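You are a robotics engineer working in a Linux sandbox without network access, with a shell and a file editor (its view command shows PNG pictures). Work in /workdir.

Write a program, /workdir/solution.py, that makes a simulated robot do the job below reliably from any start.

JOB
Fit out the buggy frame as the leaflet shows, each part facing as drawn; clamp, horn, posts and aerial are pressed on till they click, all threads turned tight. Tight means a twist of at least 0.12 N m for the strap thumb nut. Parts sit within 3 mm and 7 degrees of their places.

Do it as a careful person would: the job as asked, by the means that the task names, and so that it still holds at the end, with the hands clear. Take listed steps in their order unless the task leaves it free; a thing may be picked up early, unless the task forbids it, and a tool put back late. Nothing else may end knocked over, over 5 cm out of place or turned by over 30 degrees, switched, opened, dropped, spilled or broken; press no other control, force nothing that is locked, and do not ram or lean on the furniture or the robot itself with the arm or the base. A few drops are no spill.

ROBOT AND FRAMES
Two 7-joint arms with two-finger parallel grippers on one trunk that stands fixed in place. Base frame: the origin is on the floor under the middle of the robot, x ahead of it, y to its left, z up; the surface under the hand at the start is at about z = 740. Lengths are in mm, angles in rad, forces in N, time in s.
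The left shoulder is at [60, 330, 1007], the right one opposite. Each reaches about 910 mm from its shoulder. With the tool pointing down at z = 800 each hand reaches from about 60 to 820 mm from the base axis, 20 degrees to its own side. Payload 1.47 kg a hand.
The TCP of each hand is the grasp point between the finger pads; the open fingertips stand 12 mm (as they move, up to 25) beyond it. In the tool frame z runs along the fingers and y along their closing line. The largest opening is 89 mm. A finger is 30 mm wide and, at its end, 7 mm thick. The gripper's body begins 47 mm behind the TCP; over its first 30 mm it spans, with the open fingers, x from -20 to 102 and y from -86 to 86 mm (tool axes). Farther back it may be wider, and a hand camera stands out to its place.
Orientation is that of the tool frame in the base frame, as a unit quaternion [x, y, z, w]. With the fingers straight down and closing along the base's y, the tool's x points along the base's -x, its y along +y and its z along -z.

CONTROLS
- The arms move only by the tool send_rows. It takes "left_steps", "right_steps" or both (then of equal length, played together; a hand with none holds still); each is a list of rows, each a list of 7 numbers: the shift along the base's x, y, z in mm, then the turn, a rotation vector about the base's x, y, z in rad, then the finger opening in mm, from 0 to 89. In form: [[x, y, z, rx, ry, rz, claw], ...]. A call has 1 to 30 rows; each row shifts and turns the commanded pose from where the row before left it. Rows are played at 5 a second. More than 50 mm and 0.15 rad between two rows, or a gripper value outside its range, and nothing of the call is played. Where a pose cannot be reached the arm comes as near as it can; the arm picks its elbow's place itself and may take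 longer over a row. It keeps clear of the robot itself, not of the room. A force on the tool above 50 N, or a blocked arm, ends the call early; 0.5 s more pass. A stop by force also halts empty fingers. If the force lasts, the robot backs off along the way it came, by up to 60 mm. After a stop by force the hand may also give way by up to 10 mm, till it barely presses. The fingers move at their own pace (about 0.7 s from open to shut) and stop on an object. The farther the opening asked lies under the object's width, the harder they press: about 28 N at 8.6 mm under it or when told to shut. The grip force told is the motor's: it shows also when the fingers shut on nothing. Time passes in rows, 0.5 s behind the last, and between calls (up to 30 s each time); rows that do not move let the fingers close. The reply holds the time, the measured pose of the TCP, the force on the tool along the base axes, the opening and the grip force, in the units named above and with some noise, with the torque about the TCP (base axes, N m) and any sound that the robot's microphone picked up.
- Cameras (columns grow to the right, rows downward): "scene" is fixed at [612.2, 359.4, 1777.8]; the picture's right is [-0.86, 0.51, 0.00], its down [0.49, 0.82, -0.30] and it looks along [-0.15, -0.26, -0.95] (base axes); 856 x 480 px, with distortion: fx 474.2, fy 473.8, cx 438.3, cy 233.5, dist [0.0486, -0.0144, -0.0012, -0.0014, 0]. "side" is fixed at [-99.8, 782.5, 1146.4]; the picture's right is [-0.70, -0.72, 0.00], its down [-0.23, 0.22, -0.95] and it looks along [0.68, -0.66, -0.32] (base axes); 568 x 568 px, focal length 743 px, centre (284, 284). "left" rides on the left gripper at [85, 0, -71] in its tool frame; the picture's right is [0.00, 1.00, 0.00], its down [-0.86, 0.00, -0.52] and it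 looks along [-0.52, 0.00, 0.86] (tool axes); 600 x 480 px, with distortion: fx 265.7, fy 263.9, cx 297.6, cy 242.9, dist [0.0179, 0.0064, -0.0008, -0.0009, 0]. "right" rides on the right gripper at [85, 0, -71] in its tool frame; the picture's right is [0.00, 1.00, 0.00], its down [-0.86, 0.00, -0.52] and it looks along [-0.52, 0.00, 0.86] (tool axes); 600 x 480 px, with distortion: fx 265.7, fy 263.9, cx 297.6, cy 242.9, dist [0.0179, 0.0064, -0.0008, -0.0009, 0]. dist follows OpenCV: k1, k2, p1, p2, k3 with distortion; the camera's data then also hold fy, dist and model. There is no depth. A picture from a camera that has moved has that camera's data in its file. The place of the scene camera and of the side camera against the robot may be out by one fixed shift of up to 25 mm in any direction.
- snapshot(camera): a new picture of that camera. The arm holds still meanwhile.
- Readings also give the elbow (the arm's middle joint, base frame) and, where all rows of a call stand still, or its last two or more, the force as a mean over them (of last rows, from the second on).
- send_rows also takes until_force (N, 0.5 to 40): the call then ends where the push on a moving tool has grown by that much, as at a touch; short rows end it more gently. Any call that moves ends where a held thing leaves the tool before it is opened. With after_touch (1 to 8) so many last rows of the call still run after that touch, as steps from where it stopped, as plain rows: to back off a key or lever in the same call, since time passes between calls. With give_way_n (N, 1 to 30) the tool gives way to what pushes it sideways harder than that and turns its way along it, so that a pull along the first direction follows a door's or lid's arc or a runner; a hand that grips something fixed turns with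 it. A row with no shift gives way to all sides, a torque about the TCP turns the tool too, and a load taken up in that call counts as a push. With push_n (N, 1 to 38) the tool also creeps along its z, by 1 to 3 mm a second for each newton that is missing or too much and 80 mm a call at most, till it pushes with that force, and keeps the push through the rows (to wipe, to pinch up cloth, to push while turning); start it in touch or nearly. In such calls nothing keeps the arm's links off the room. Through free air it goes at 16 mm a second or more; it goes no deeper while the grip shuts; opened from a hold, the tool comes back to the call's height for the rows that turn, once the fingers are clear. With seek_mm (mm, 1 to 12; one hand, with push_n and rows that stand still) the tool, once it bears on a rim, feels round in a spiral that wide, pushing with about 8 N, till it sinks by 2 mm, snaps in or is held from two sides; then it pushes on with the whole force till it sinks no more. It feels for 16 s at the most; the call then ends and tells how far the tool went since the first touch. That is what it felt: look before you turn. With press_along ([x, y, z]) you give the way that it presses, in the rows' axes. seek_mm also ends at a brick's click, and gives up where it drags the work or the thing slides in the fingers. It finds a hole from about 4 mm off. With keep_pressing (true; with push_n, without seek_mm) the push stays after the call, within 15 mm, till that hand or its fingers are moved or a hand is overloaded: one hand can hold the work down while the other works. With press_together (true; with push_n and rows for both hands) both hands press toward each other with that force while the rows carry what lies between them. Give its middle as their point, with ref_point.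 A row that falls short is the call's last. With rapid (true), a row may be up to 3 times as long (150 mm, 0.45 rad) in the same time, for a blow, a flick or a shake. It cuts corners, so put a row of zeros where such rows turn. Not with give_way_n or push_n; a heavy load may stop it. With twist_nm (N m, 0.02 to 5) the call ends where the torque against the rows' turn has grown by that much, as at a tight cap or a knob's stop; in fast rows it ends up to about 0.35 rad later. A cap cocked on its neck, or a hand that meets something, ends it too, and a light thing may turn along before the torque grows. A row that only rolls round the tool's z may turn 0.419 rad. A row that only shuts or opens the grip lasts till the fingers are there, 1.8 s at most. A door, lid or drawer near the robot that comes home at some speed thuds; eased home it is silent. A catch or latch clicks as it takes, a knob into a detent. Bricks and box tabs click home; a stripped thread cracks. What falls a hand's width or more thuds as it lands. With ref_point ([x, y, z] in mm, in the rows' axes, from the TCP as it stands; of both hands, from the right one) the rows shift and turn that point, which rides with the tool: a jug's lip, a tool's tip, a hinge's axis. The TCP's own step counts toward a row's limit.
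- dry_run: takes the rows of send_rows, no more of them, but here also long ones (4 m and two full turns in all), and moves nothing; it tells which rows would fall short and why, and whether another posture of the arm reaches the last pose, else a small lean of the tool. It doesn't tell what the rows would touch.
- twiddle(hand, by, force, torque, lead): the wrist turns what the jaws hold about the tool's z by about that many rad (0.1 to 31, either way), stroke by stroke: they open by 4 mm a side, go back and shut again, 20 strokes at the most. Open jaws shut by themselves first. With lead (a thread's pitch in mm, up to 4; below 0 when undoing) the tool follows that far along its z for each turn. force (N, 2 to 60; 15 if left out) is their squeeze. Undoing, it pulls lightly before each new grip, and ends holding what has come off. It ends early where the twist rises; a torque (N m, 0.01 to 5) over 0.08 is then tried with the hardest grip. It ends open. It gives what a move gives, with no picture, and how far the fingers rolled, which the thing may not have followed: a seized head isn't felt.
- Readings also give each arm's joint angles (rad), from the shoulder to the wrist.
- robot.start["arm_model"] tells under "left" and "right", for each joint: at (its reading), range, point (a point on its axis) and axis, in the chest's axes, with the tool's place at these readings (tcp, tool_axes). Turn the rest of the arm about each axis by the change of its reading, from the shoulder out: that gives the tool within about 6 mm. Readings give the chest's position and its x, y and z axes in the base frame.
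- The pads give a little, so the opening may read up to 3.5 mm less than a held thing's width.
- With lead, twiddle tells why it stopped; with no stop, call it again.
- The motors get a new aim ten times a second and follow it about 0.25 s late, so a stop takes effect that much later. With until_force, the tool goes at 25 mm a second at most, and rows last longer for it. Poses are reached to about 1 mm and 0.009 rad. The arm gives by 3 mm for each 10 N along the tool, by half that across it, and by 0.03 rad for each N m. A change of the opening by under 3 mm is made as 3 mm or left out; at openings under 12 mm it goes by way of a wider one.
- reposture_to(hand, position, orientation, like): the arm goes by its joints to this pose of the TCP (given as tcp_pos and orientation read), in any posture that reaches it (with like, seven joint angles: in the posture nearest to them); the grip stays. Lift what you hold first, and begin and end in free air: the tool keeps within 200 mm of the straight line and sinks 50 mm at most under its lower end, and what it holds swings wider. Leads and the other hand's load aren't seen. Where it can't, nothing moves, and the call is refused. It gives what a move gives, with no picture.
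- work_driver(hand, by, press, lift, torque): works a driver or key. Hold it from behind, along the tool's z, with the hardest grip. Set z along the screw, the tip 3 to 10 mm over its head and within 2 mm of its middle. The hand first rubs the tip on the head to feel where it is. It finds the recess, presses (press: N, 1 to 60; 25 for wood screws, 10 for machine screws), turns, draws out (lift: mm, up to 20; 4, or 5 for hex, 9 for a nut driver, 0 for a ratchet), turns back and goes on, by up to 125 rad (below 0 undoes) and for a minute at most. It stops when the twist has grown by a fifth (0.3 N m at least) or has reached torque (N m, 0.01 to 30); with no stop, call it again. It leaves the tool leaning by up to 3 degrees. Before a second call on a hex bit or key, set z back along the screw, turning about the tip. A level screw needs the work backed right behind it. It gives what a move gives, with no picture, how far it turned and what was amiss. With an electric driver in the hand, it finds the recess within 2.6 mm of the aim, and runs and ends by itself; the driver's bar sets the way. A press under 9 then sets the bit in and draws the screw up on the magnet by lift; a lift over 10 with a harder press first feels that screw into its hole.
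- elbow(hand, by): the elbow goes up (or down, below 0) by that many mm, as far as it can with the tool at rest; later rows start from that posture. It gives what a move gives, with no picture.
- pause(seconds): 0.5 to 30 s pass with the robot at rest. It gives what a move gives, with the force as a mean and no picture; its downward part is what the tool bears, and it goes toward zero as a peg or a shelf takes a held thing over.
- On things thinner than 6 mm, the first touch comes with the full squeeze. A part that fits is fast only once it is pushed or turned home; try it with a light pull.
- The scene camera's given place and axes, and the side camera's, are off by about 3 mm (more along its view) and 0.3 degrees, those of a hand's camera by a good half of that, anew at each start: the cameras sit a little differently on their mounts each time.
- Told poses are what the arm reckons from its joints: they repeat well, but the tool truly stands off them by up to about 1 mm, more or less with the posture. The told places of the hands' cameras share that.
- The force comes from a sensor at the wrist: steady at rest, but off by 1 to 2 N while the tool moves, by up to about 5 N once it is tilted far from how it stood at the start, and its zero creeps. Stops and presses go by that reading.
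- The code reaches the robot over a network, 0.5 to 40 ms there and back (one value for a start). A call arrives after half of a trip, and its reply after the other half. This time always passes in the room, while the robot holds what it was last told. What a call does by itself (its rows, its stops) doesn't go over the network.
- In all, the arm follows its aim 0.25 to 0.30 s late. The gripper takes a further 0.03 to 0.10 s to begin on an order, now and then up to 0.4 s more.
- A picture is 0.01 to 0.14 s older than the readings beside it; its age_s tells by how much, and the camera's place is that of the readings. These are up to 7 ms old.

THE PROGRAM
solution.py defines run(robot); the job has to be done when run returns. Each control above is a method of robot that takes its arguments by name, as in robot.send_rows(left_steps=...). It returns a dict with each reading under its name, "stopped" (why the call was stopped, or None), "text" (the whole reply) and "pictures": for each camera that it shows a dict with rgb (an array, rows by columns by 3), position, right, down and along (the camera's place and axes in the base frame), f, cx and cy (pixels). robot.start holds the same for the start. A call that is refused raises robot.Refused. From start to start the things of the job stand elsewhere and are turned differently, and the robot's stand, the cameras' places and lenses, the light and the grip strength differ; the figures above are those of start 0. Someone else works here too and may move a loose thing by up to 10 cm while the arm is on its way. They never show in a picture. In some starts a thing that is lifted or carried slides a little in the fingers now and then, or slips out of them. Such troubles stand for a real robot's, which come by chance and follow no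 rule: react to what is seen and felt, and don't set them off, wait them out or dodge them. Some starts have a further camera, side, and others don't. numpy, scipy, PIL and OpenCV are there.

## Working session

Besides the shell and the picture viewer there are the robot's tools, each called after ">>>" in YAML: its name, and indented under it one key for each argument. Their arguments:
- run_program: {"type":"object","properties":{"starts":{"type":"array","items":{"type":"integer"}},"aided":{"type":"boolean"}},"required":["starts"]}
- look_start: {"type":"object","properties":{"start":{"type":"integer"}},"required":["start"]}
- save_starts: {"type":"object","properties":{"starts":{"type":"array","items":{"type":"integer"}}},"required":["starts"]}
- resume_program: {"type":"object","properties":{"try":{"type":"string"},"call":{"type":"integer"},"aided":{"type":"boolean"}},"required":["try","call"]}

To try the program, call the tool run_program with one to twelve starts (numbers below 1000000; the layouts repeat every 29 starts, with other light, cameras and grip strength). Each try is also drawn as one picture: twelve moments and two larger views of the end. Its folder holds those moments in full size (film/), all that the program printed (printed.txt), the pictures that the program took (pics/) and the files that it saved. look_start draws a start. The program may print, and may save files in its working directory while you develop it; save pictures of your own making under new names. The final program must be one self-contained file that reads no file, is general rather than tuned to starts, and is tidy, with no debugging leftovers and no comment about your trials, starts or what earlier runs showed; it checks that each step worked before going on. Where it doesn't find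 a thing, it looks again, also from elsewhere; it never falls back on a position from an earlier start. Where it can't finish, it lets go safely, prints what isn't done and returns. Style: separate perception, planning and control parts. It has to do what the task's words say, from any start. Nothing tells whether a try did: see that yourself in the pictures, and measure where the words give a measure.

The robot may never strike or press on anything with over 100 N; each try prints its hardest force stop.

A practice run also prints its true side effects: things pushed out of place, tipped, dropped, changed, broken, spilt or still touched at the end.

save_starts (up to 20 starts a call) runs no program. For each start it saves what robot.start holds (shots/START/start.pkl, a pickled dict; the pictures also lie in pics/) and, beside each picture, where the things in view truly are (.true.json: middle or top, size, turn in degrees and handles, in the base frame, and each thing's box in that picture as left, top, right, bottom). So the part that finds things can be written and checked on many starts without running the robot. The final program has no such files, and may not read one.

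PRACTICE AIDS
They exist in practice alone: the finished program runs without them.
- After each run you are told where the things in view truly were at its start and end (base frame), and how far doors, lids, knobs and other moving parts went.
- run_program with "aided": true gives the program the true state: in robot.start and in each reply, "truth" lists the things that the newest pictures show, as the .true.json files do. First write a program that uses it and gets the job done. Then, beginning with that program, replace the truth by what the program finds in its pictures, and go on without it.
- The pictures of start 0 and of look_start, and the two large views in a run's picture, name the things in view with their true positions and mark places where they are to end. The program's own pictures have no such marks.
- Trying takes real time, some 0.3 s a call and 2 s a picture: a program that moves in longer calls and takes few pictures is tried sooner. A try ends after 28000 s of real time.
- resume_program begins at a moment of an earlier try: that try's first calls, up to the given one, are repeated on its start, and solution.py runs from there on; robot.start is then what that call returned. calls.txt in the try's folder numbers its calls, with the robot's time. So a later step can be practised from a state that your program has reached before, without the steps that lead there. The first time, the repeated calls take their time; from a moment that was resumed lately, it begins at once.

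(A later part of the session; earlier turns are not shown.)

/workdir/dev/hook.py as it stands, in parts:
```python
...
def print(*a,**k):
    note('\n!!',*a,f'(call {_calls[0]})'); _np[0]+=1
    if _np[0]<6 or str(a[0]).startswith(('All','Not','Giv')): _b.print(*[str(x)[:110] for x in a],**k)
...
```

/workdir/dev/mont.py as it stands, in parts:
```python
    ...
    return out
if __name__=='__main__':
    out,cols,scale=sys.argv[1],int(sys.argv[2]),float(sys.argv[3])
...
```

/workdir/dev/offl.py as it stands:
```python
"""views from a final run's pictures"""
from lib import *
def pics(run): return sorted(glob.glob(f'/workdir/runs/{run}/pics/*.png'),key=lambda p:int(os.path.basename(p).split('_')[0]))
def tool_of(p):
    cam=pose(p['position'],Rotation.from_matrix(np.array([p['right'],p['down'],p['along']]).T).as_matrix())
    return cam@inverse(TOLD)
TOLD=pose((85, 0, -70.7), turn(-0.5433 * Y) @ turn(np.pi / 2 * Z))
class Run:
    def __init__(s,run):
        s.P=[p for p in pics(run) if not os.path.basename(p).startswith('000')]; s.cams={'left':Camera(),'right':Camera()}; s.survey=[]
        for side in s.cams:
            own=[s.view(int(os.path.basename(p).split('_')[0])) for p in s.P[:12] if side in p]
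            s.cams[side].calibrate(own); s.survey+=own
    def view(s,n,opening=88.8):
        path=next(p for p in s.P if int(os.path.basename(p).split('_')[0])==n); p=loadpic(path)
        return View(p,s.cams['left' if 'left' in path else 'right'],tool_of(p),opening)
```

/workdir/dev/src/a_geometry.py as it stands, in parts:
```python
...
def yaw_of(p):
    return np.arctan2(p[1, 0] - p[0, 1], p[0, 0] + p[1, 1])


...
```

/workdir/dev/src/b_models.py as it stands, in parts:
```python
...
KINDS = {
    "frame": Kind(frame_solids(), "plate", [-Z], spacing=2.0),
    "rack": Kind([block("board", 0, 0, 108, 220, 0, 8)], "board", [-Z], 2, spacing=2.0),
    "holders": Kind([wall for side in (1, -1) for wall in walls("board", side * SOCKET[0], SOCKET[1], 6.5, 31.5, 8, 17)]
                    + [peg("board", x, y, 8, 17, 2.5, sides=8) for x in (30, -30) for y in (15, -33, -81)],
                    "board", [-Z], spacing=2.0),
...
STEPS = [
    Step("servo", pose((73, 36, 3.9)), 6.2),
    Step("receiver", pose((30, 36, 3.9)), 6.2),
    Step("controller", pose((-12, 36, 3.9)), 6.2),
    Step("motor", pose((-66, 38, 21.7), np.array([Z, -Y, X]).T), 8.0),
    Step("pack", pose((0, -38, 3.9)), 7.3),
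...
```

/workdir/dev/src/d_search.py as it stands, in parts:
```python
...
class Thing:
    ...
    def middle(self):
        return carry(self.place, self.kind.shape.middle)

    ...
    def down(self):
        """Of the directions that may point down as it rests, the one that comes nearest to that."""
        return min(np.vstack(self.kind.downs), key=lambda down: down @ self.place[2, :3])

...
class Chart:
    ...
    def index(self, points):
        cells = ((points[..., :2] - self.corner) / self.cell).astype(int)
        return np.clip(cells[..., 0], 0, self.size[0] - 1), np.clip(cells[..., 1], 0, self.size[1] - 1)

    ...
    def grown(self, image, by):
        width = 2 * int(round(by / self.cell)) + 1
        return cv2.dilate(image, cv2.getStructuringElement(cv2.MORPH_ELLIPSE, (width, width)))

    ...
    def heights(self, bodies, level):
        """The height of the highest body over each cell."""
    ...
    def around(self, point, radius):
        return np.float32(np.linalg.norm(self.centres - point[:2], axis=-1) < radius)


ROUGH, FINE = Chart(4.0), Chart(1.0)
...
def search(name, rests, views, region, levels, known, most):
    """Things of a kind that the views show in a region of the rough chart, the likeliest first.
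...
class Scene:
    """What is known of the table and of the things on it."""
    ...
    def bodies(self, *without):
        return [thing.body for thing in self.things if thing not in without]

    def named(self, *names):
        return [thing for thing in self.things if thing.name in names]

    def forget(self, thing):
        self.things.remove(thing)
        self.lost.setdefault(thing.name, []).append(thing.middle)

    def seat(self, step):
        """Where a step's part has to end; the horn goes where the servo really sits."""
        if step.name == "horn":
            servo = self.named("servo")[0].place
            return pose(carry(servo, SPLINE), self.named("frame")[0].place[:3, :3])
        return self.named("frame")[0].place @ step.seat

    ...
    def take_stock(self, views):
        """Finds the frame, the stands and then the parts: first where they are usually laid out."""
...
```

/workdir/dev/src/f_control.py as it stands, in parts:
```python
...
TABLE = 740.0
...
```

```bash
cd /workdir; ls dev; cat dev/hook.py
```

```text
__pycache__
ba.py
both.sh
build.sh
dims.py
ed.py
ends.py
ex.py
exp1.py
f_control_old.txt
final_v1.py
final_v2.py
final_v3.py
geo.py
hook.py
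joint.py
last_dev_build.py
leaf.py
lg.sh
lib.py
m.py
mont.py
offl.py
ortho.py
par.py
show.py
src
src_before_v2
src_before_v3
strip.py
t1.py
t2.py
t227.py
t3.py
t_199.py
t_211.py
t_217.py
t_217b.py
t_217c.py
t_217d.py
t_all.py
t_conf.py
t_drift.py
t_finger.py
t_flip.py
t_flip2.py
t_frame.py
t_hand.py
t_held.py
t_horn.py
t_hull.py
t_leaf.py
t_look.py
t_map.py
t_motor.py
t_ortho.py
t_over.py
t_pack.py
t_plan.py
t_refit.py
t_rests.py
t_rests2.py
t_round.py
t_slides.py
t_state.py
t_stock.py
t_tip.py
t_tip2.py
t_why.py
x_drop.py
x_dry.py
x_late.py
x_press.py
x_short.py
x_slip.py
x_undo.py


# ---- dev hook (not part of the final program)
import pickle as _pk, traceback as _tb, time as _time, builtins as _b
np.set_printoptions(suppress=True,linewidth=200)
_looks=[]; _job=[]; _log=open('log.txt','w'); _calls=[0]
def note(*a,end='\n'): _b.print(*a,end=end,file=_log,flush=True)
_np=[0]
def print(*a,**k):
    note('\n!!',*a,f'(call {_calls[0]})'); _np[0]+=1
    if _np[0]<6 or str(a[0]).startswith(('All','Not','Giv')): _b.print(*[str(x)[:110] for x in a],**k)
def note_fit(name,fit,before,near):
    change=fit.place@inverse(before)
    note(f"{name} {fit.share:.2f}",*(carry(change,near)-near).round(1),"|",*np.degrees(rotvec_of(change[:3,:3])).round(1),end="; ")
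def brief(r): return ' / '.join(l for l in r['text'].split('\n') if not l.startswith(('left_','right_','chest','clock','truth','left joints','right joints')))[:500]
_TRUE={'servo':'steering servo','receiver':'receiver','controller':'speed controller','motor':'buggy motor','pack':'drive pack','horn':'servo horn','clamp':'motor clamp','buffer':'front buffer','strap':'pack strap','brace':'buffer brace','nut':'strap thumb nut','tall stay':'tall blue damper stay','short stay':'short red damper stay','post':'body post'}
_truth=[[]]
def true_places(job,thing):
    T=[t for t in _truth[0] if t['name']==_TRUE.get(thing.name)]
    if not T: return ''
    t=min(T,key=lambda t:np.linalg.norm(thing.middle-t['centre']))
    c=carry(thing.place,thing.kind.shape.corners); tilt=np.degrees(np.arccos(np.clip(thing.place[2,2],-1,1)))
    return f"TRUE {(t['centre']-thing.middle).round(1)} tilt {t.get('tilt')}/{tilt:.0f} yaw {t['yaw']}/{np.degrees(yaw_of(thing.place)):.0f}"
class _Counting:
    def __init__(s,robot,start): s._r=robot; s.start=start; s.Refused=robot.Refused
    def __getattr__(s,name):
        f=getattr(s._r,name)
        def g(**k):
            _calls[0]+=1
            r=f(**k)
            if r.get('truth'): _truth[0]=r['truth']
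            if r.get('heard') and r['heard']!='snap': note(f'[call {_calls[0]} heard {r["heard"]}]')
            if r.get('stopped') and not any(w in r['stopped'] for w in ('as much as was asked','it sank and bears','torque asked')): note(f'[call {_calls[0]} {name} stopped: {r["stopped"]}]')
            return r
        return g
def _state(hand):
    sc=_job[0].scene
    return dict(things=[(t.name,t.place.copy(),t.score,t.seated) for t in sc.things] if sc else [],
                held=sc.things.index(hand.thing) if hand.thing else None,hold=None if hand.hold is None else hand.hold.copy())
_look=Hand.look
def _hlook(self):
    cam=copy.copy(self.camera)
    v=_look(self)
    _looks.append(dict(side=self.side,mount=cam.mount,table=cam.table,window=cam.window,opening=self.opening,tool=self.tool,angles=self.angles,before=_state(self),truth=_truth[0]))
    note(f'#{len(_looks)-1}',end=' ')
    return v
Hand.look=_hlook
_play=Hand.play
def _hplay(self,*a,**k):
    if _looks and 'after' not in _looks[-1]: _looks[-1]['after']=_state(_job[0].hands[_looks[-1]['side']])
    return _play(self,*a,**k)
Hand.play=_hplay
def _scene_dict(sc): return dict({k:v for k,v in sc.__dict__.items() if k not in('things','haunts')},leaflets=[(a.lows[0,1],a.highs[0,1],p) for a,p in sc.leaflets]) if sc else None
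def _plain(r): return {k:v for k,v in r.items() if k!='pictures'}
_init=Job.__init__
_saved=_pk.load(open(RESUME,'rb')) if RESUME else None
def _jinit(self,robot):
    _init(self,_Counting(robot,_saved['start'] if _saved else robot.start)); _job.append(self)
Job.__init__=_jinit
def _checkpoint(job,label):
    hands={s:dict(cam=h.camera.__dict__,reply=_plain(h.reply),parked=h.parked,claw=h.claw) for s,h in job.hands.items()}
    _pk.dump(dict(start=_plain(job.robot.start),calls=_calls[0],scene=_scene_dict(job.scene),hands=hands,done=_done,
                  things=[(t.name,t.place,t.score,t.seated) for t in job.scene.things]),open(f'state{label}.pkl','wb'))
    note(f'<<state{label} call {_calls[0]} clock {max(h.reply["clock"] for h in job.hands.values())} real {_time.time()-_t0:.0f} cpu {_time.process_time():.0f}>>')
_done=[]; _t0=_time.time()
_survey=Job.survey
def _hsurvey(self):
    if not _saved:
        _survey(self); note('missing',self.scene.missing()); return _checkpoint(self,'S')
    _calls[0]=_saved['calls']; _done.extend(_saved['done'])
    self.scene=Scene.__new__(Scene); self.scene.__dict__.update(_saved['scene']); self.scene.haunts=[]; self.scene.leaflets=[(leaflet_shape(a,b),p) for a,b,p in self.scene.leaflets]; self.scene.things=[Thing(*t) for t in _saved['things']]
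    for t in self.scene.things: t.place=pose(t.place[:3,3],Rotation.from_matrix(t.place[:3,:3]).as_matrix())
    for s,h in self.hands.items():
        d=_saved['hands'][s]; h.camera.__dict__.update(d['cam']); h.read(d['reply']); h.parked,h.claw=d['parked'],d['claw']
Job.survey=_hsurvey
_fit=Job.fit
def _hfit(self,step):
    i=[k for k,s in enumerate(STEPS) if s is step][0]
    if (i in _done and self.fitted(step)) or (ONLY is not None and i not in ONLY): return
    _fit(self,step); _done.append(i); _checkpoint(self,i)
Job.fit=_hfit
_recheck=Job.recheck
Job.recheck=lambda self,step: _recheck(self,step) if self.fitted(step) else None
_run=run
def run(robot):
    try: _run(robot)
    except Exception: note(_tb.format_exc()); _b.print(_tb.format_exc()[-300:])
    finally:
        if _looks and 'after' not in _looks[-1]: _looks[-1]['after']=_state(_job[0].hands[_looks[-1]['side']])
        _pk.dump((_looks,_scene_dict(_job[0].scene),_plain(_job[0].robot.start)),open('looks.pkl','wb'))
```

```bash
cd /workdir; cp -r dev/src dev/src_before_v4; cat dev/x_drop.py dev/x_slip.py dev/lg.sh; cat dev/src/e_planning.py
```

```text
_follow=Hand.follow; _dropped=set(); _cur=[None]; _rng=np.random.default_rng(int(_time.time()*1e3)%100000); _failed=set()
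def _f2(self,tools,claw=None):
    if self.thing and len(tools)>9 and _cur[0] in DROP and _cur[0] not in _dropped:
        _dropped.add(_cur[0]); k=int(_rng.integers(2,len(tools)-2)); th=self.thing
        self.play(tools[:k]); self.thing=None
        self.play(tools[k:k+1]*3,89); th.place=self.tool@self.hold; note('\nDROPPED',th.name,th.middle.round()); self.play(tools[k:k+1]*2,0); self.thing=th; self.play([self.tool])
    _follow(self,tools,claw)
Hand.follow=_f2
DROP=set(_rng.choice([0,1,2,3,4,5,6,7,8,9,10,11,14,15,16],6,replace=False))|{int(_rng.choice([12,13]))}
_NEED={5:0,6:3,8:4,9:7,10:8,11:8,14:9,15:9}
_hf=Job.fit
def _hf2(self,step):
    i=_cur[0]=[k for k,s in enumerate(STEPS) if s is step][0]
    if _NEED.get(i) in _failed: _failed.add(i); return
    try: _hf(self,step)
    except Mishap as m:
        print('FAILED',m); _failed.add(i); self.withdraw(); _checkpoint(self,i)
Job.fit=_hf2
_rc=Job.recheck
Job.recheck=lambda self,step: self.fitted(step) and _rc(self,step)

_hs2=Job.survey
def _xsurvey(self):
    _hs2(self)
    for h in self.hands.values(): h.read(_live[0]); h.parked=h.side=='right'; h.claw=0 if h.side=='left' else 89
    m=self.scene.named('motor')[0]; seat=self.scene.seat(STEPS[3])
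    self.scene.haunts=[Thing('motor',shifted(seat,(-2.5,-2,0))),Thing('motor',seat)]
    m.place=shifted(seat,10*Z); self.scene.forget(m)
Job.survey=_xsurvey
_live=[]; _run2=run
def run(robot):
    _live.append(robot.start); _run2(robot)
# lg.sh RUN from to : the log between two steps, short
f=$(ls -d /workdir/runs/*start$1 | tail -1)/log.txt
awk -v a="<<state$2 " -v b="<<state$3 " 'index($0,a){p=1} p{print} index($0,b){exit}' $f | grep -v '^ease\|^$' | sed -E 's/ \/ stopped in row.*as was asked.*//; s/slid [^;]*; //; s/ \| [^;]*;/;/g; s/\/0 / /' | cut -c1-${W:-200}
# ======================================================================================
# Planning
# ======================================================================================

DOWN = np.diag([-1.0, 1.0, -1.0])
SPAN = 638  # how far the wrist is taken from the shoulder, a little short of the stretched arm
PARK = np.array([290.0, 630.0, 1030.0])  # where the left hand waits; the right one mirrors it


def tool_pose(position, yaw, lean=(0, 0, 0)):
    """A pose of the tool: turned by yaw from straight down, then leant by a rotation vector."""
    return pose(position, turn(lean) @ turn(Z * yaw) @ DOWN)


def wrist_of(tools):
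    return tools[..., :3, 3] - 250 * tools[..., :3, 2]


def lean_and_yaw(tool):
    across = np.cross(-Z, tool[:3, 2])
    lean = unit(across) * np.arccos(np.clip(-tool[2, 2], -1, 1))
    return lean, yaw_of(turn(-lean) @ tool[:3, :3] @ DOWN)


class Arm:
    """The kinematics of one arm, in the postures that keep its elbow up."""

    def __init__(self, start, side):
        model = start["arm_model"][side]
        chest = pose(start["chest position"], np.array(start["chest axes"]).T)
        self.at = np.array(model["at"])
        self.low, self.high = (np.array(model["range"]) + [0.12, -0.12]).T
        self.points = carry(chest, model["point"])
        self.axes = unit(np.array(model["axis"]) @ chest[:3, :3].T)
        self.tool = chest @ pose(model["tcp"], np.array(model["tool_axes"]).T)
        self.shoulder = self.points[0]
        self.sense = np.sign(self.axes[0, 2])
        self.barred = []  # poses of the tool that the arm did not get to

    def forward(self, angles):
        """For many postures the tool's pose, and a point on each joint's axis and that axis."""
        moved = np.tile(np.eye(4), (len(angles), 1, 1))
        points, axes = [], []
        for point, axis, by in zip(self.points, self.axes, (angles - self.at).T):
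            points.append(moved[:, :3, :3] @ point + moved[:, :3, 3])
            axes.append(moved[:, :3, :3] @ axis)
            step = np.tile(np.eye(4), (len(angles), 1, 1))
            step[:, :3, :3] = turn(np.outer(by, axis))
            step[:, :3, 3] = point - step[:, :3, :3] @ point
            moved = moved @ step
        return moved @ self.tool, np.stack(points, 1), np.stack(axes, 1)

    def bearing(self, tools):
        """The direction from the shoulder to the wrist."""
        wrist = wrist_of(tools) - self.shoulder
        return np.arctan2(wrist[..., 1], wrist[..., 0])

    def solve(self, tools, span=SPAN):
        """For many poses of the tool: the joint angles, and if they serve."""
        angles = np.tile([0, 0.1, 0, 1.7, 0, 1.2, 0], (len(tools), 1)).astype(float)
        angles[:, 0] = self.sense * self.bearing(tools)
        facing = np.arctan2(tools[:, 0, 1], -tools[:, 1, 1])
        angles[:, 6] = angles[:, 0] - self.sense * facing
        free = [0, 1, 3, 4, 5, 6]
        for _ in range(16):
            reached, points, axes = self.forward(angles)
            miss = np.hstack([tools[:, :3, 3] - reached[:, :3, 3],
                              300 * rotvec_of(tools[:, :3, :3] @ reached[:, :3, :3].transpose(0, 2, 1))])
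            rates = np.dstack([np.cross(axes, reached[:, None, :3, 3] - points), 300 * axes])[:, free]
            step = np.linalg.solve(rates @ rates.transpose(0, 2, 1) + 100 * np.eye(6),
                                   rates @ miss[..., None])[..., 0]
            angles[:, free] += step / np.maximum(np.abs(step).max(1, keepdims=True) / 0.5, 1)
        angles[:, 6] = wrapped(angles[:, 6])
        good = ((np.abs(miss).max(1) < 0.5) & np.all((angles > self.low) & (angles < self.high), 1)
                & (angles[:, 3] < 2.9) & (angles[:, 5] > 0.3) & (np.abs(angles[:, 4]) < 2.0)
                & (np.linalg.norm(points[:, 5] - self.shoulder, axis=1) < span))
        return angles, good

    def misgivings(self, tools):
        """A cost for poses near the trunk, near the other arm as it waits, or like one that was not reached."""
        wrists, other = wrist_of(tools)[..., :2], self.shoulder[:2] * (1, -1)
        line = PARK[:2] * np.sign(other) - other
        along = np.clip((wrists - other) @ line / (line @ line), 0, 1)
        room = np.linalg.norm(wrists - other - along[..., None] * line, axis=-1)
        costs = np.where((room < 180) | (wrists[..., 0] < 90), np.inf, np.maximum(260 - room, 0) / 12)
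        for barred in self.barred:
            off = np.abs(tools - barred)
            costs += np.where(off[..., :3, 3].max(-1) < 70,
                              np.where(off[..., :3, :3].max((-1, -2)) < 0.25, np.inf, 4), 0)
        return costs

    def winding(self, start, angles, goal, goal_angles):
        """The change of yaw from start to goal that keeps the last joint within its range."""
        rough = (self.sense * (angles[6] - goal_angles[6])
                 + wrapped(self.bearing(goal) - self.bearing(start)))
        return rough + wrapped(lean_and_yaw(goal)[1] - lean_and_yaw(start)[1] - rough)


def between(start, goal, winding=None, step=40.0):
    """Poses of the tool, one for each row, that lead evenly from start to goal."""
    (lean, yaw), (last_lean, last_yaw) = lean_and_yaw(start), lean_and_yaw(goal)
    winding = wrapped(last_yaw - yaw) if winding is None else winding
    shift, tilt = goal[:3, 3] - start[:3, 3], last_lean - lean
    swing = np.hypot(winding, np.linalg.norm(tilt)) + 0.5 * np.linalg.norm(tilt)
    count = int(np.ceil(max(np.linalg.norm(shift) / step, swing / 0.14) - 1e-4))
    return [tool_pose(start[:3, 3] + k * shift, yaw + k * winding, lean + k * tilt)
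            for k in np.arange(1, count + 1) / max(count, 1)]


PLAY = 12    # how much wider than a thing the fingers come to it
RELEASE = 4  # and leave it


def pinch_grips(shape, point, line, width, ways, cost):
    """The grips at one pinch with the fingers pointing these ways: (tool's pose, width, how poor it is)."""
    skin = shape.skin[::len(shape.skin) // 400 + 1]
    for along, side in itertools.product(ways, (1, -1)):
        axes = np.array([np.cross(side * line, along), side * line, along]).T
        local = (skin - point) @ axes
        wide = local[np.abs(local[:, 1]) > width / 2 + 0.8]
        for depth, offset in itertools.product((4.5, 6, 7.5, 11), (0, 6, -6, 9, -9, 11, -11)):
            tcp = np.array([offset, 0, depth - fingertip(width)])
            if np.any((np.abs(wide[:, 0] - offset) < 17.5) & (wide[:, 2] < depth + 1.5)):
                continue
            behind = local[local[:, 2] < tcp[2] - 40] - tcp
            if min(part.distance(behind, 6).min(initial=6) for part in (PALM, CASING)) >= 6:
                shallow = max(8 - min(depth - 1.8, 14.4 - abs(offset)), 0)
                yield pose(point + axes @ tcp, axes), width, cost + 0.5 * shallow + 0.05 * abs(offset) - 0.02 * depth


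@functools.cache
def square_grips(name, spare=False):
    """The grips, in a thing's axes, whose pads lie square on it: at its usual pinches or at its spare ones."""
    kind, grips = KINDS[name], []
    for number, (point, line, width) in enumerate(kind.spares if spare else kind.pinches):
        line = unit(line)
        first = unit(line * line[2] - Z) if abs(line[2]) < 0.9 else X
        ways = turn(np.outer(np.radians(np.arange(0, 360, 10)), line)) @ first
        grips += pinch_grips(kind.shape, point, line, width, ways, 8 if spare else number)
    return grips


def skew_grips(thing, cramped):
    """Grips that close askew on a thing as it lies: good for fetching it, not for seating it.

    For a cramped place they are also off centre, and close not quite level.
    """
    kind, up, grips = thing.kind, thing.place[2, :3], []
    shifts = list(itertools.product((0, 9, -9, 17, -17), (0, 0.2, -0.2))) if cramped else [(0, 0)]
    for point, square, _ in kind.pinches:
        if abs(unit(square) @ up) > 0.3:
            continue
        most = 90 if kind.turns == ROUND and abs(up[2]) > 0.9 else 45
        for skew in np.radians(np.arange(-most, most + 1, 7.5)):
            across = turn(up * skew) @ unit(np.cross(up, square))
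            line, offsets = np.cross(across, up), kind.shape.skin - point
            extent = offsets[np.abs(offsets @ across) < 20] @ line
            ways = turn(np.outer(np.radians(np.arange(-60, 61, 10 if cramped else 5)), line)) @ -up
            for aside, roll in shifts:
                width, rolled = np.ptp(extent) + 2 * abs(aside), turn(across * roll)
                middle = point + line * (aside + (extent.max() + extent.min()) / 2) + up * abs(roll) * (width / 2 + 7)
                if width < 80 and abs(roll) * width < 7:
                    grips += pinch_grips(kind.shape, middle, rolled @ line, width, ways @ rolled.T,
                                         3 * abs(skew) + 0.5 * abs(aside))
    return grips


def spread(solids, spacing):
    """Points on the faces and edges of solids, about so far apart."""
    shape = Shape(solids, spacing / 4)
    points = np.vstack([shape.edge_points, shape.skin])
    points = points[np.argsort(np.linalg.norm(wrapped(points, spacing), axis=1))]
    return np.vstack([shape.corners, points[np.unique(np.round(points / spacing), axis=0, return_index=True)[1]]])


class Terrain:
    """The heights of all that the gripper has to keep clear of."""

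    FINGERS = np.vstack([FINGER.corners, FINGER.edge_points[::3]])
    LINKS = spread(LINK.solids, 12)
    BODY = spread(PALM.solids + CASING.solids + [peg("white", 0, 0, -290, -185, 55, sides=12)], 12)

    def __init__(self, scene, *without):
        unknown = cv2.resize(scene.unknown, FINE.size[::-1], interpolation=cv2.INTER_NEAREST)
        self.heights = np.maximum(FINE.heights(scene.bodies(*without), scene.level), unknown)
        self.near, self.middling, self.wide = (cv2.dilate(self.heights, np.ones((size, size), np.uint8))
                                               for size in (3, 7, 17))

    @staticmethod
    def over(heights, tools, points):
        """For each pose of the tool, how high its lowest point is over the heights."""
        points = points @ tools[:, :3, :3].transpose(0, 2, 1) + tools[:, None, :3, 3]
        return (points[..., 2] - heights[FINE.index(points)]).min(1)

    def clearances(self, tools, openings, for_fingers, for_body):
        """How far the fingers, and the rest of the gripper, are over the heights given for them."""
        openings = np.broadcast_to(openings, len(tools))
        tips = np.c_[0 * openings, openings / 2, fingertip(openings)][:, None]
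        fingers, links = (np.hstack([points + tips, (points + tips) * (1, -1, 1)])
                          for points in (self.FINGERS, self.LINKS))
        return (self.over(for_fingers, tools, fingers),
                np.minimum(self.over(for_body, tools, links), self.over(for_body, tools, self.BODY)))

    def gaps(self, tools, opening):
        """How far the whole gripper is over all that is near it."""
        return np.minimum(*self.clearances(tools, opening, self.wide, self.wide))

    def admits(self, tools, widths, play, tight=False):
        """Whether the gripper can close at these poses, and come there with its fingers opened by play."""
        heights, spare = ((self.heights, self.middling), 0.3) if tight else ((self.near, self.wide), 1.0)
        good = np.ones(len(tools), bool)
        for back, wider in ((0, 0), (0, play), (12, play), (30, play), (60, play)):
            some = np.flatnonzero(good)
            fingers, body = self.clearances(tools[some] @ pose(-back * Z), np.minimum(widths[some] + wider, 89),
                                            *heights)
            good[some] = (fingers > 0.8 * spare) & (body > 5 * spare)
        return good

    def room(self, tool, width):
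        """By how much the fingers can open round a thing at this pose; 0 if they hardly can."""
        return next((play for play in (PLAY, 8, 6, RELEASE)
                     if self.admits(tool[None], np.array([width]), play, tight=True)), 0)


@dataclass
class Leg:
    """One pick and put: by which hand, with which grip, and from and to which poses of the thing."""
    side: str
    grip: np.ndarray
    width: float
    source: np.ndarray
    target: np.ndarray
    cost: float
    square: bool
    last: bool = True


class Stances:
    """For one arm and each grip, the best of some poses of a thing; closely checked only on demand."""

    def __init__(self, planner, side, places, play, extra=0.0, seating=False):
        self.arm, self.places, self.play = planner.arms[side], np.array(places), play
        self.terrain, self.grips, self.widths = planner.terrain, planner.grips, planner.widths
        tools = self.places[:, None] @ planner.grips
        tilt = np.arccos(np.clip(-tools[..., 2, 2], -1, 1))
        roll = np.abs(tools[..., 2, 1])
        span = np.linalg.norm(wrist_of(tools) - self.arm.shoulder, axis=-1)
        lowest = (tools[..., 2, 3] + fingertip(planner.widths) * tools[..., 2, 2] - 13.5 * np.abs(tools[..., 2, 0])
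                  - planner.widths / 2 * roll)
        good = ((tilt < (1.6 if planner.thing.fallen else 1.25)) & (tools[..., 2, 0] > -0.7)
                & (span < 730) & (span > 170) & (lowest > planner.scene.level))
        slant = tilt + 2 * roll
        costs = 3 * slant + seating * (2 * slant + 20 * np.maximum(slant - 0.36, 0)) + np.reshape(extra, (-1, 1))
        costs += 15 * np.maximum(tilt - 1.25, 0)
        costs += np.maximum(span - 640, 0) / 60 + np.maximum(300 - span, 0) / 40 + self.arm.misgivings(tools)
        self.costs = np.where(good, costs, np.inf)
        self.sure = np.zeros(self.costs.shape, bool)
        for failed in planner.shunned:
            off = np.abs(tools - failed)
            self.costs += 3 * ((off[..., :3, 3].max(-1) < 30) & (off[..., :3, :3].max((-1, -2)) < 0.25))

    def prefer(self, tool, extra):
        """Makes those poses cheaper that are turned like the tool."""
        self.costs += extra + 0.25 * (3 - np.einsum("pij,gjk,ik->pg", self.places[:, :3, :3],
                                                    self.grips[:, :3, :3], tool[:3, :3], optimize=True))

    def check(self, grips):
        """Tries the cheapest poses for these grips against the terrain and the arm's reach."""
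        doubtful = np.where(self.sure[:, grips], np.inf, self.costs[:, grips])
        doubtful[np.argsort(np.argsort(doubtful, 0), 0) >= 4] = np.inf
        known = np.where(self.sure[:, grips], self.costs[:, grips], np.inf).min(0)
        at, by = np.nonzero(np.isfinite(doubtful) & (doubtful <= known))
        by = grips[by]
        tools = self.places[at] @ self.grips[by]
        good = self.terrain.admits(tools, self.widths[by], min(self.play, 6), tight=True)
        for poses, span in ((tools, SPAN), (tools + pose(40 * Z) - np.eye(4), SPAN), (tools @ pose(-60 * Z), SPAN + 8)):
            if good.any():
                good[good] = self.arm.solve(poses[good], span)[1]
        self.sure[at, by] = True
        self.costs[at[~good], by[~good]] = np.inf
        self.costs[at[good], by[good]] += 4 * ~self.terrain.admits(tools[good], self.widths[by[good]], self.play)


class Planner:
    """Chooses hands, grips and resting places that take a thing to its seat."""

    def __init__(self, hands, scene, thing, step=None, shunned=(), grips="square"):
        """shunned are poses of the tool that went wrong before; grips is "square", "skew" or "cramped"."""
        self.scene, self.thing, self.step, self.shunned = scene, thing, step, shunned
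        self.square = square = grips == "square"
        self.holder = next((hand for hand in hands.values() if hand.thing is thing), None)
        self.arms = {side: hand.arm for side, hand in hands.items() if self.holder in (None, hand)}
        self.terrain = Terrain(scene, thing)
        spares = square_grips(thing.name, True) if thing.fallen and not self.holder else []
        if self.holder:
            choice = [(inverse(self.holder.hold), self.holder.width, 0.0)]
        else:
            choice = ([] if square else skew_grips(thing, grips == "cramped")) or square_grips(thing.name)
        self.grips, self.widths, self.costs = map(np.array, zip(*choice, *spares))
        self.spare = np.arange(len(self.grips)) >= len(choice)
        sources = thing.kind.variants(thing.place) if square and not self.holder else [thing.place]
        self.picks = self.stances(sources, PLAY)
        for side, picks in self.picks.items():
            picks.prefer(hands[side].tool, 1.0 * hands[side].parked)
            if self.holder:
                picks.costs[:], picks.sure[:] = 0, True

    def stances(self, *details):
        return {side: Stances(self, side, *details) for side in self.arms}

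    def seats(self):
        """The stances at the seat. A spare grip makes nothing fast; a nut is turned on the tool's axis."""
        seats = self.stances(self.thing.kind.variants(self.scene.seat(self.step)), RELEASE, 0, True)
        off_axis = np.linalg.norm(self.grips[:, :2, 3] + 15 * self.grips[:, :2, 2], axis=1)
        askew = ((self.grips[:, 2, 2] > -0.997) | (off_axis > 2)) & (self.step.fastening == "thread")
        for stances in seats.values():
            stances.costs[:, askew | (self.spare & bool(self.step.fastening))] = np.inf
        return seats

    def leg(self, picks, puts):
        """The cheapest leg from one of the picks to one of the puts."""
        while True:
            totals = {side: self.costs + picks[side].costs.min(0) + puts[side].costs.min(0) for side in self.arms}
            side = min(totals, key=lambda side: totals[side].min())
            order = np.argsort(totals[side])[:min(40, np.isfinite(totals[side]).sum())]
            if not len(order):
                return None
            ends = picks[side], puts[side]
            chosen = [end.costs[:, order[0]].argmin() for end in ends]
            doubtful = [end for end, at in zip(ends, chosen) if not end.sure[at, order[0]]]
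            if not doubtful:
                source, target = (end.places[at] for end, at in zip(ends, chosen))
                return Leg(side, self.grips[order[0]], self.widths[order[0]], source, target,
                           totals[side][order[0]], self.square)
            doubtful[0].check(order)

    def spots(self):
        """Some free places on the table, the handiest first."""
        scene = self.scene
        free = scene.bare * ROUGH.shrunk(scene.top, 12) * (scene.unknown <= scene.level)
        free[ROUGH.heights(scene.bodies(self.thing), scene.level) > scene.level] = 0
        room = cv2.distanceTransform(free, cv2.DIST_L2, 5) * ROUGH.cell - max(self.thing.kind.shape.radius, 22)
        bound = scene.seat(self.step)[1, 3] if self.step else self.thing.middle[1]
        handy = np.array([420.0, 0.7 * bound + 0.3 * self.thing.middle[1]])
        costs = np.linalg.norm(ROUGH.centres - handy, axis=-1) + 10 * np.maximum(30 - room, 0)
        shoulder = np.abs(next(iter(self.arms.values())).shoulder[:2])
        costs += 3 * np.maximum(360 - np.linalg.norm(np.abs(ROUGH.centres) - shoulder, axis=-1), 0)
        costs[room <= 8] = np.inf
        for _ in range(5):
            if np.isfinite(costs.min()):
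                spot = ROUGH.centres[np.unravel_index(costs.argmin(), costs.shape)]
                costs[ROUGH.around(spot, 70) > 0] = np.inf
                yield spot

    def stop(self, down, stands, spot):
        """The best leg to a rest at a spot; its cost includes the leg from there to the seat.

        A stand is how the thing is let go: the direction that points down, the height, and a cost.
        """
        kind, level, yaws, dead_end = self.thing.kind, self.scene.level, np.arange(12) * np.pi / 6, None
        puts = self.stances([kind.resting(tipped, *spot, level + drop, yaw)
                             for yaw in yaws for tipped, drop, _ in stands],
                            RELEASE, [cost for _ in yaws for _, _, cost in stands])
        while leg := self.leg(self.picks, puts):
            leg.last = False
            if self.holder:
                return leg
            number = np.abs(puts[leg.side].places - leg.target).sum((1, 2)).argmin() // len(stands)
            rested = kind.resting(down, *spot, level, yaws[number])
            onward = self.leg(self.stances(kind.variants(rested), PLAY), self.seats)
            leg.cost += onward.cost if onward else 100
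            changed = angle_between(self.thing.nearest(rested), self.thing.place) > 0.8
            if onward or (changed and unit(down) @ self.step.seat[2, :3] > -0.5):
                return leg
            dead_end = dead_end or leg
            for put in puts.values():
                put.costs[number * len(stands):(number + 1) * len(stands)] = np.inf
        return dead_end

    def relay(self):
        """A leg that leaves the thing on the table as near as can be to how it is seated."""
        kind, spots, best = self.thing.kind, list(self.spots()), None
        doubt = 6 if self.thing.fallen else 2  # that it falls the right way, for each step that it is left tipped
        for down in sorted(kind.rests, key=lambda down: unit(down) @ self.step.seat[2, :3]):
            loose = [(tipped, drop, doubt * number + 1.3 * drop) for drop in (0, 3, 7)
                     for number, tipped in enumerate([down] + kind.tipped(down, self.thing.down))]
            for spot, stands in itertools.product(spots, (loose[:1], loose)):
                best = min(filter(None, [best, self.stop(down, stands, spot)]), key=lambda leg: leg.cost, default=None)
                if best and best.cost < 15:
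                    break
            if best and not 29.5 < best.cost < 100:
                break
        return best

    def fetch(self):
        """A leg that brings the thing to a handy place on the table, if it can with the same side down."""
        downs = [self.thing.down] + ([self.grips[0, :3, 2]] if self.holder else [])
        stands = list(itertools.product((0, 4, 12, 25) if self.holder else (0,), np.arange(8) * np.pi / 4))
        for down, spot in itertools.product(downs, self.spots()):
            puts = [self.thing.kind.resting(down, *spot, self.scene.level + drop, yaw) for drop, yaw in stands]
            if leg := self.leg(self.picks, self.stances(puts, RELEASE, [2 * drop for drop, _ in stands])):
                leg.last = False
                return leg
        return None

    def plan(self):
        """The next leg: straight to the seat, unless that is awkward and a stop on the way makes it easy."""
        if not self.square:
            return self.fetch()
        direct = self.leg(self.picks, self.seats)
        if direct and direct.cost < (25 if self.holder else 11.5):
            return direct
        relay = self.relay()
        return direct if direct and (not relay or direct.cost < relay.cost + 2) else relay


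def vantage(hands, terrain, point, distance, earlier):
    """The handiest side and pose of the tool to see a point from, other than from earlier places."""
    best = np.inf, None, None
    for hand in hands:
        outward = unit(np.cross(point - hand.arm.shoulder, Z))
        tools = np.array([tool_pose(point, yaw, lean * outward) for yaw in np.arange(12) * np.pi / 6
                          for lean in (0, 0.3, 0.6)])
        eyes = point - distance * tools[:, :3, :3] @ unit((-0.35, 0, 1))
        tools[:, :3, 3] = eyes - tools[:, :3, :3] @ hand.camera.mount[:3, 3]
        sights = point + np.linspace(0.3, 1, 12)[:, None, None] * (eyes - point)
        angles, good = hand.arm.solve(tools)
        good &= terrain.gaps(tools, 89) > 20
        good &= np.all(sights[..., 2] > terrain.heights[FINE.index(sights)], 0)
        costs = np.abs(angles - hand.angles).max(1) + hand.parked + 6 * (1 + tools[:, 2, 2])
        costs += hand.arm.misgivings(tools)
        for eye in earlier:
            costs += 12 * np.maximum(0.6 - np.linalg.norm(unit(eyes - point) - unit(eye - point), axis=1), 0)
        costs[~good] = np.inf
        best = min(best, (costs.min(), hand, tools[costs.argmin()]), key=lambda choice: choice[0])
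    return best[1:]


def over_crown(arm, angles, crown):
    """The steepest pose of the tool in reach that has the near end of the shut fingertips on a point."""
    reach = crown - arm.shoulder
    yaws = np.arctan2(reach[1], reach[0]) + np.array([0.4, -0.4])  # the wrist's stop lies between them
    tools = np.array([tool_pose(crown, yaw, -lean * turn(Z * yaw) @ Y)
                      @ pose((-min(10 + 20 * lean, 13), 0, 0.7 - fingertip(0)))
                      for lean in np.arange(0, 0.6, 0.05) for yaw in yaws])
    postures, good = arm.solve(tools + pose(40 * Z) - np.eye(4))
    costs = 20 * np.arccos(-tools[:, 2, 2].clip(-1, 1)) + 0.2 * np.abs(postures - angles).max(1)
    return tools[np.argmin(costs + arm.misgivings(tools) + 100 * ~good)]


def rows_along(corners):
    """Poses of the tool, one for each row, through corners given as (pose, change of yaw to it)."""
    return [tool for (start, _), (goal, winding) in zip(corners, corners[1:])
            for tool in between(start, goal, winding)]


def scrape(tools, openings, load, terrain):
    """By how much the gripper and its load come too near the things, going through these poses."""
    halves = np.array(tools[-1:] + [half for a, b in zip(tools, tools[1:]) for half in between(a, b, step=14)])
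    gaps = np.min([terrain.gaps(halves, opening) for opening in openings], 0)
    if load is not None:
        gaps = np.minimum(gaps, terrain.over(terrain.wide, halves, load))
    aside = np.minimum(*(np.linalg.norm(halves[:, :2, 3] - end[:2, 3], axis=1)
                         + 100 * np.abs(halves[:, :3, :3] - end[:3, :3]).max((1, 2)) for end in (tools[0], tools[-1])))
    return np.where(aside > 2, np.minimum(18, 4 + aside / 2) - gaps, 0).max(initial=0)


def ways(arm, start, angles, goal, openings, load, terrain):
    """Lists of poses that lead from start to goal over the things and round the leaflets, the best first."""
    winding = arm.winding(start, angles, goal, arm.solve(goal[None])[0][0])
    (lean, yaw), (last_lean, _) = lean_and_yaw(start), lean_and_yaw(goal)
    queue, allowed = [], np.inf
    for rise, pull, slant in itertools.product((0, 25, 50, 80, 120, 170, 230), (0, 70, 150, 250), (0, 1)):
        cruise = min(start[2, 3], goal[2, 3]) + rise
        ends = [np.r_[tool[:2, 3], max(tool[2, 3], cruise)] for tool in (start, goal)]
        inner = [end + unit((arm.shoulder - end) * (1, 0.3, 0)) * min(pull, max(end[0] - 380, 0)) for end in ends]
        corners = [(start, 0)] + [(tool_pose(place, yaw, lean), 0) for place in (ends[0], inner[0])[slant:]]
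        corners += [(tool_pose(place, yaw + winding, last_lean), by)
                    for place, by in ((inner[1], winding), (ends[1], 0))[:2 - slant]] + [(goal, 0)]
        if pull or not slant:
            tools = rows_along(corners) or [goal]
            heapq.heappush(queue, (len(tools) + slant, len(queue), None, tools))
    while queue:
        cost, number, closeness, tools = heapq.heappop(queue)
        if closeness is None:
            closeness = scrape([start] + tools, openings, load, terrain)
            cost += 5 * closeness + 50 * (~arm.solve(np.array(tools), SPAN + 8)[1]).sum()
            heapq.heappush(queue, (cost, number, closeness, tools))
        elif closeness < allowed:
            allowed = min(allowed, closeness + 3)
            yield tools
```

```bash
cd /workdir && cat > dev/t227.py <<'E'
from offl import *
r=Run('053_start227')
sc=Scene(r.survey,TABLE); sc.take_stock(r.survey)
for st in STEPS[:7]:
    sc.things=[t for t in sc.things if t.name!=st.name or t.seated]
    sc.things.append(Thing(st.name,sc.seat(st),1,True))
for t in sc.named('buffer'): sc.forget(t)
true=np.array([666,-159,782.])
region=ROUGH.around(true,220)*ROUGH.grown(sc.top,24)
K=KINDS['buffer']; levels=ROUGH.heights(sc.bodies(),740)
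show=lambda out:[(t.middle.round().tolist(),round(float(t.score),2),t.down.round(1).tolist(),int(np.degrees(yaw_of(t.place)))) for t in out]
if __name__=='__main__':
  for n in (429,435,445,454,463):
    v=r.view(n)
    for g in (8,16,24):
        t0=time.time(); out=search('buffer',K.rests,[v],region,ROUGH.grown(levels,g),sc.bodies(),8)
        print(n,g,show(out[:2]),round(time.time()-t0,1))
  print('top at false find', [sc.top[ROUGH.index(np.array([x,420.,0]))] for x in range(560,700,12)])
E
cd dev && python3 t227.py 2>&1
```

```text
429 8 [([619.0, -155.0, 749.0], 0.4, [0.0, 0.0, -1.0], 70), ([624.0, -163.0, 760.0], 0.35, [-1.0, 0.0, 0.0], 63)] 0.5
429 16 [([623.0, -155.0, 752.0], 0.41, [0.0, 0.0, -1.0], 71), ([625.0, -162.0, 764.0], 0.4, [-1.0, 0.0, 0.0], 63)] 0.3
429 24 [([652.0, -166.0, 795.0], 0.37, [-1.0, 0.0, 0.0], 70), ([661.0, -162.0, 777.0], 0.33, [0.0, 0.0, -1.0], 72)] 0.4
435 8 [([633.0, -161.0, 749.0], 0.44, [0.0, 0.0, -1.0], -126), ([905.0, -88.0, 749.0], 0.4, [0.0, 0.0, -1.0], -7)] 1.5
435 16 [([654.0, -161.0, 777.0], 0.52, [0.0, 0.0, -1.0], -98), ([680.0, -159.0, 777.0], 0.48, [0.0, 0.0, -1.0], -71)] 1.9
435 24 [([673.0, -159.0, 780.0], 0.49, [0.0, 0.0, -1.0], -77), ([643.0, -158.0, 777.0], 0.47, [0.0, 0.0, -1.0], -111)] 1.6
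445 8 [([630.0, -167.0, 760.0], 0.45, [-1.0, 0.0, 0.0], 73), ([671.0, -171.0, 749.0], 0.41, [0.0, 0.0, -1.0], 89)] 0.8
445 16 [([666.0, -175.0, 764.0], 0.51, [-1.0, 0.0, 0.0], 83), ([671.0, -170.0, 752.0], 0.4, [0.0, 0.0, -1.0], 89)] 0.7
445 24 [([673.0, -168.0, 788.0], 0.54, [-1.0, 0.0, 0.0], 82), ([650.0, -159.0, 777.0], 0.33, [0.0, 0.0, -1.0], 82)] 0.6
454 8 [([881.0, -40.0, 760.0], 0.42, [-1.0, 0.0, 0.0], 175), ([882.0, -51.0, 749.0], 0.32, [0.0, 0.0, -1.0], 155)] 0.8
454 16 [([881.0, -40.0, 760.0], 0.42, [-1.0, 0.0, 0.0], 175), ([659.0, -168.0, 752.0], 0.37, [0.0, 0.0, -1.0], -117)] 0.7
454 24 [([881.0, -40.0, 760.0], 0.42, [-1.0, 0.0, 0.0], 175), ([653.0, -174.0, 795.0], 0.38, [-1.0, 0.0, 0.0], -113)] 0.6
463 8 [([699.0, -168.0, 760.0], 0.56, [-1.0, 0.0, 0.0], 119), ([694.0, -174.0, 752.0], 0.56, [0.0, 0.0, -1.0], -70)] 1.4
463 16 [([677.0, -161.0, 777.0], 0.55, [0.0, 0.0, -1.0], -75), ([915.0, -74.0, 749.0], 0.47, [0.0, 0.0, -1.0], -8)] 1.7
463 24 [([669.0, -158.0, 784.0], 0.61, [0.0, 0.0, -1.0], -81), ([663.0, -163.0, 777.0], 0.57, [0.0, 0.0, -1.0], -90)] 1.6
top at false find [np.uint8(0), np.uint8(0), np.uint8(0), np.uint8(0), np.uint8(0), np.uint8(0), np.uint8(0), np.uint8(0), np.uint8(0), np.uint8(0), np.uint8(0), np.uint8(0)]
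```

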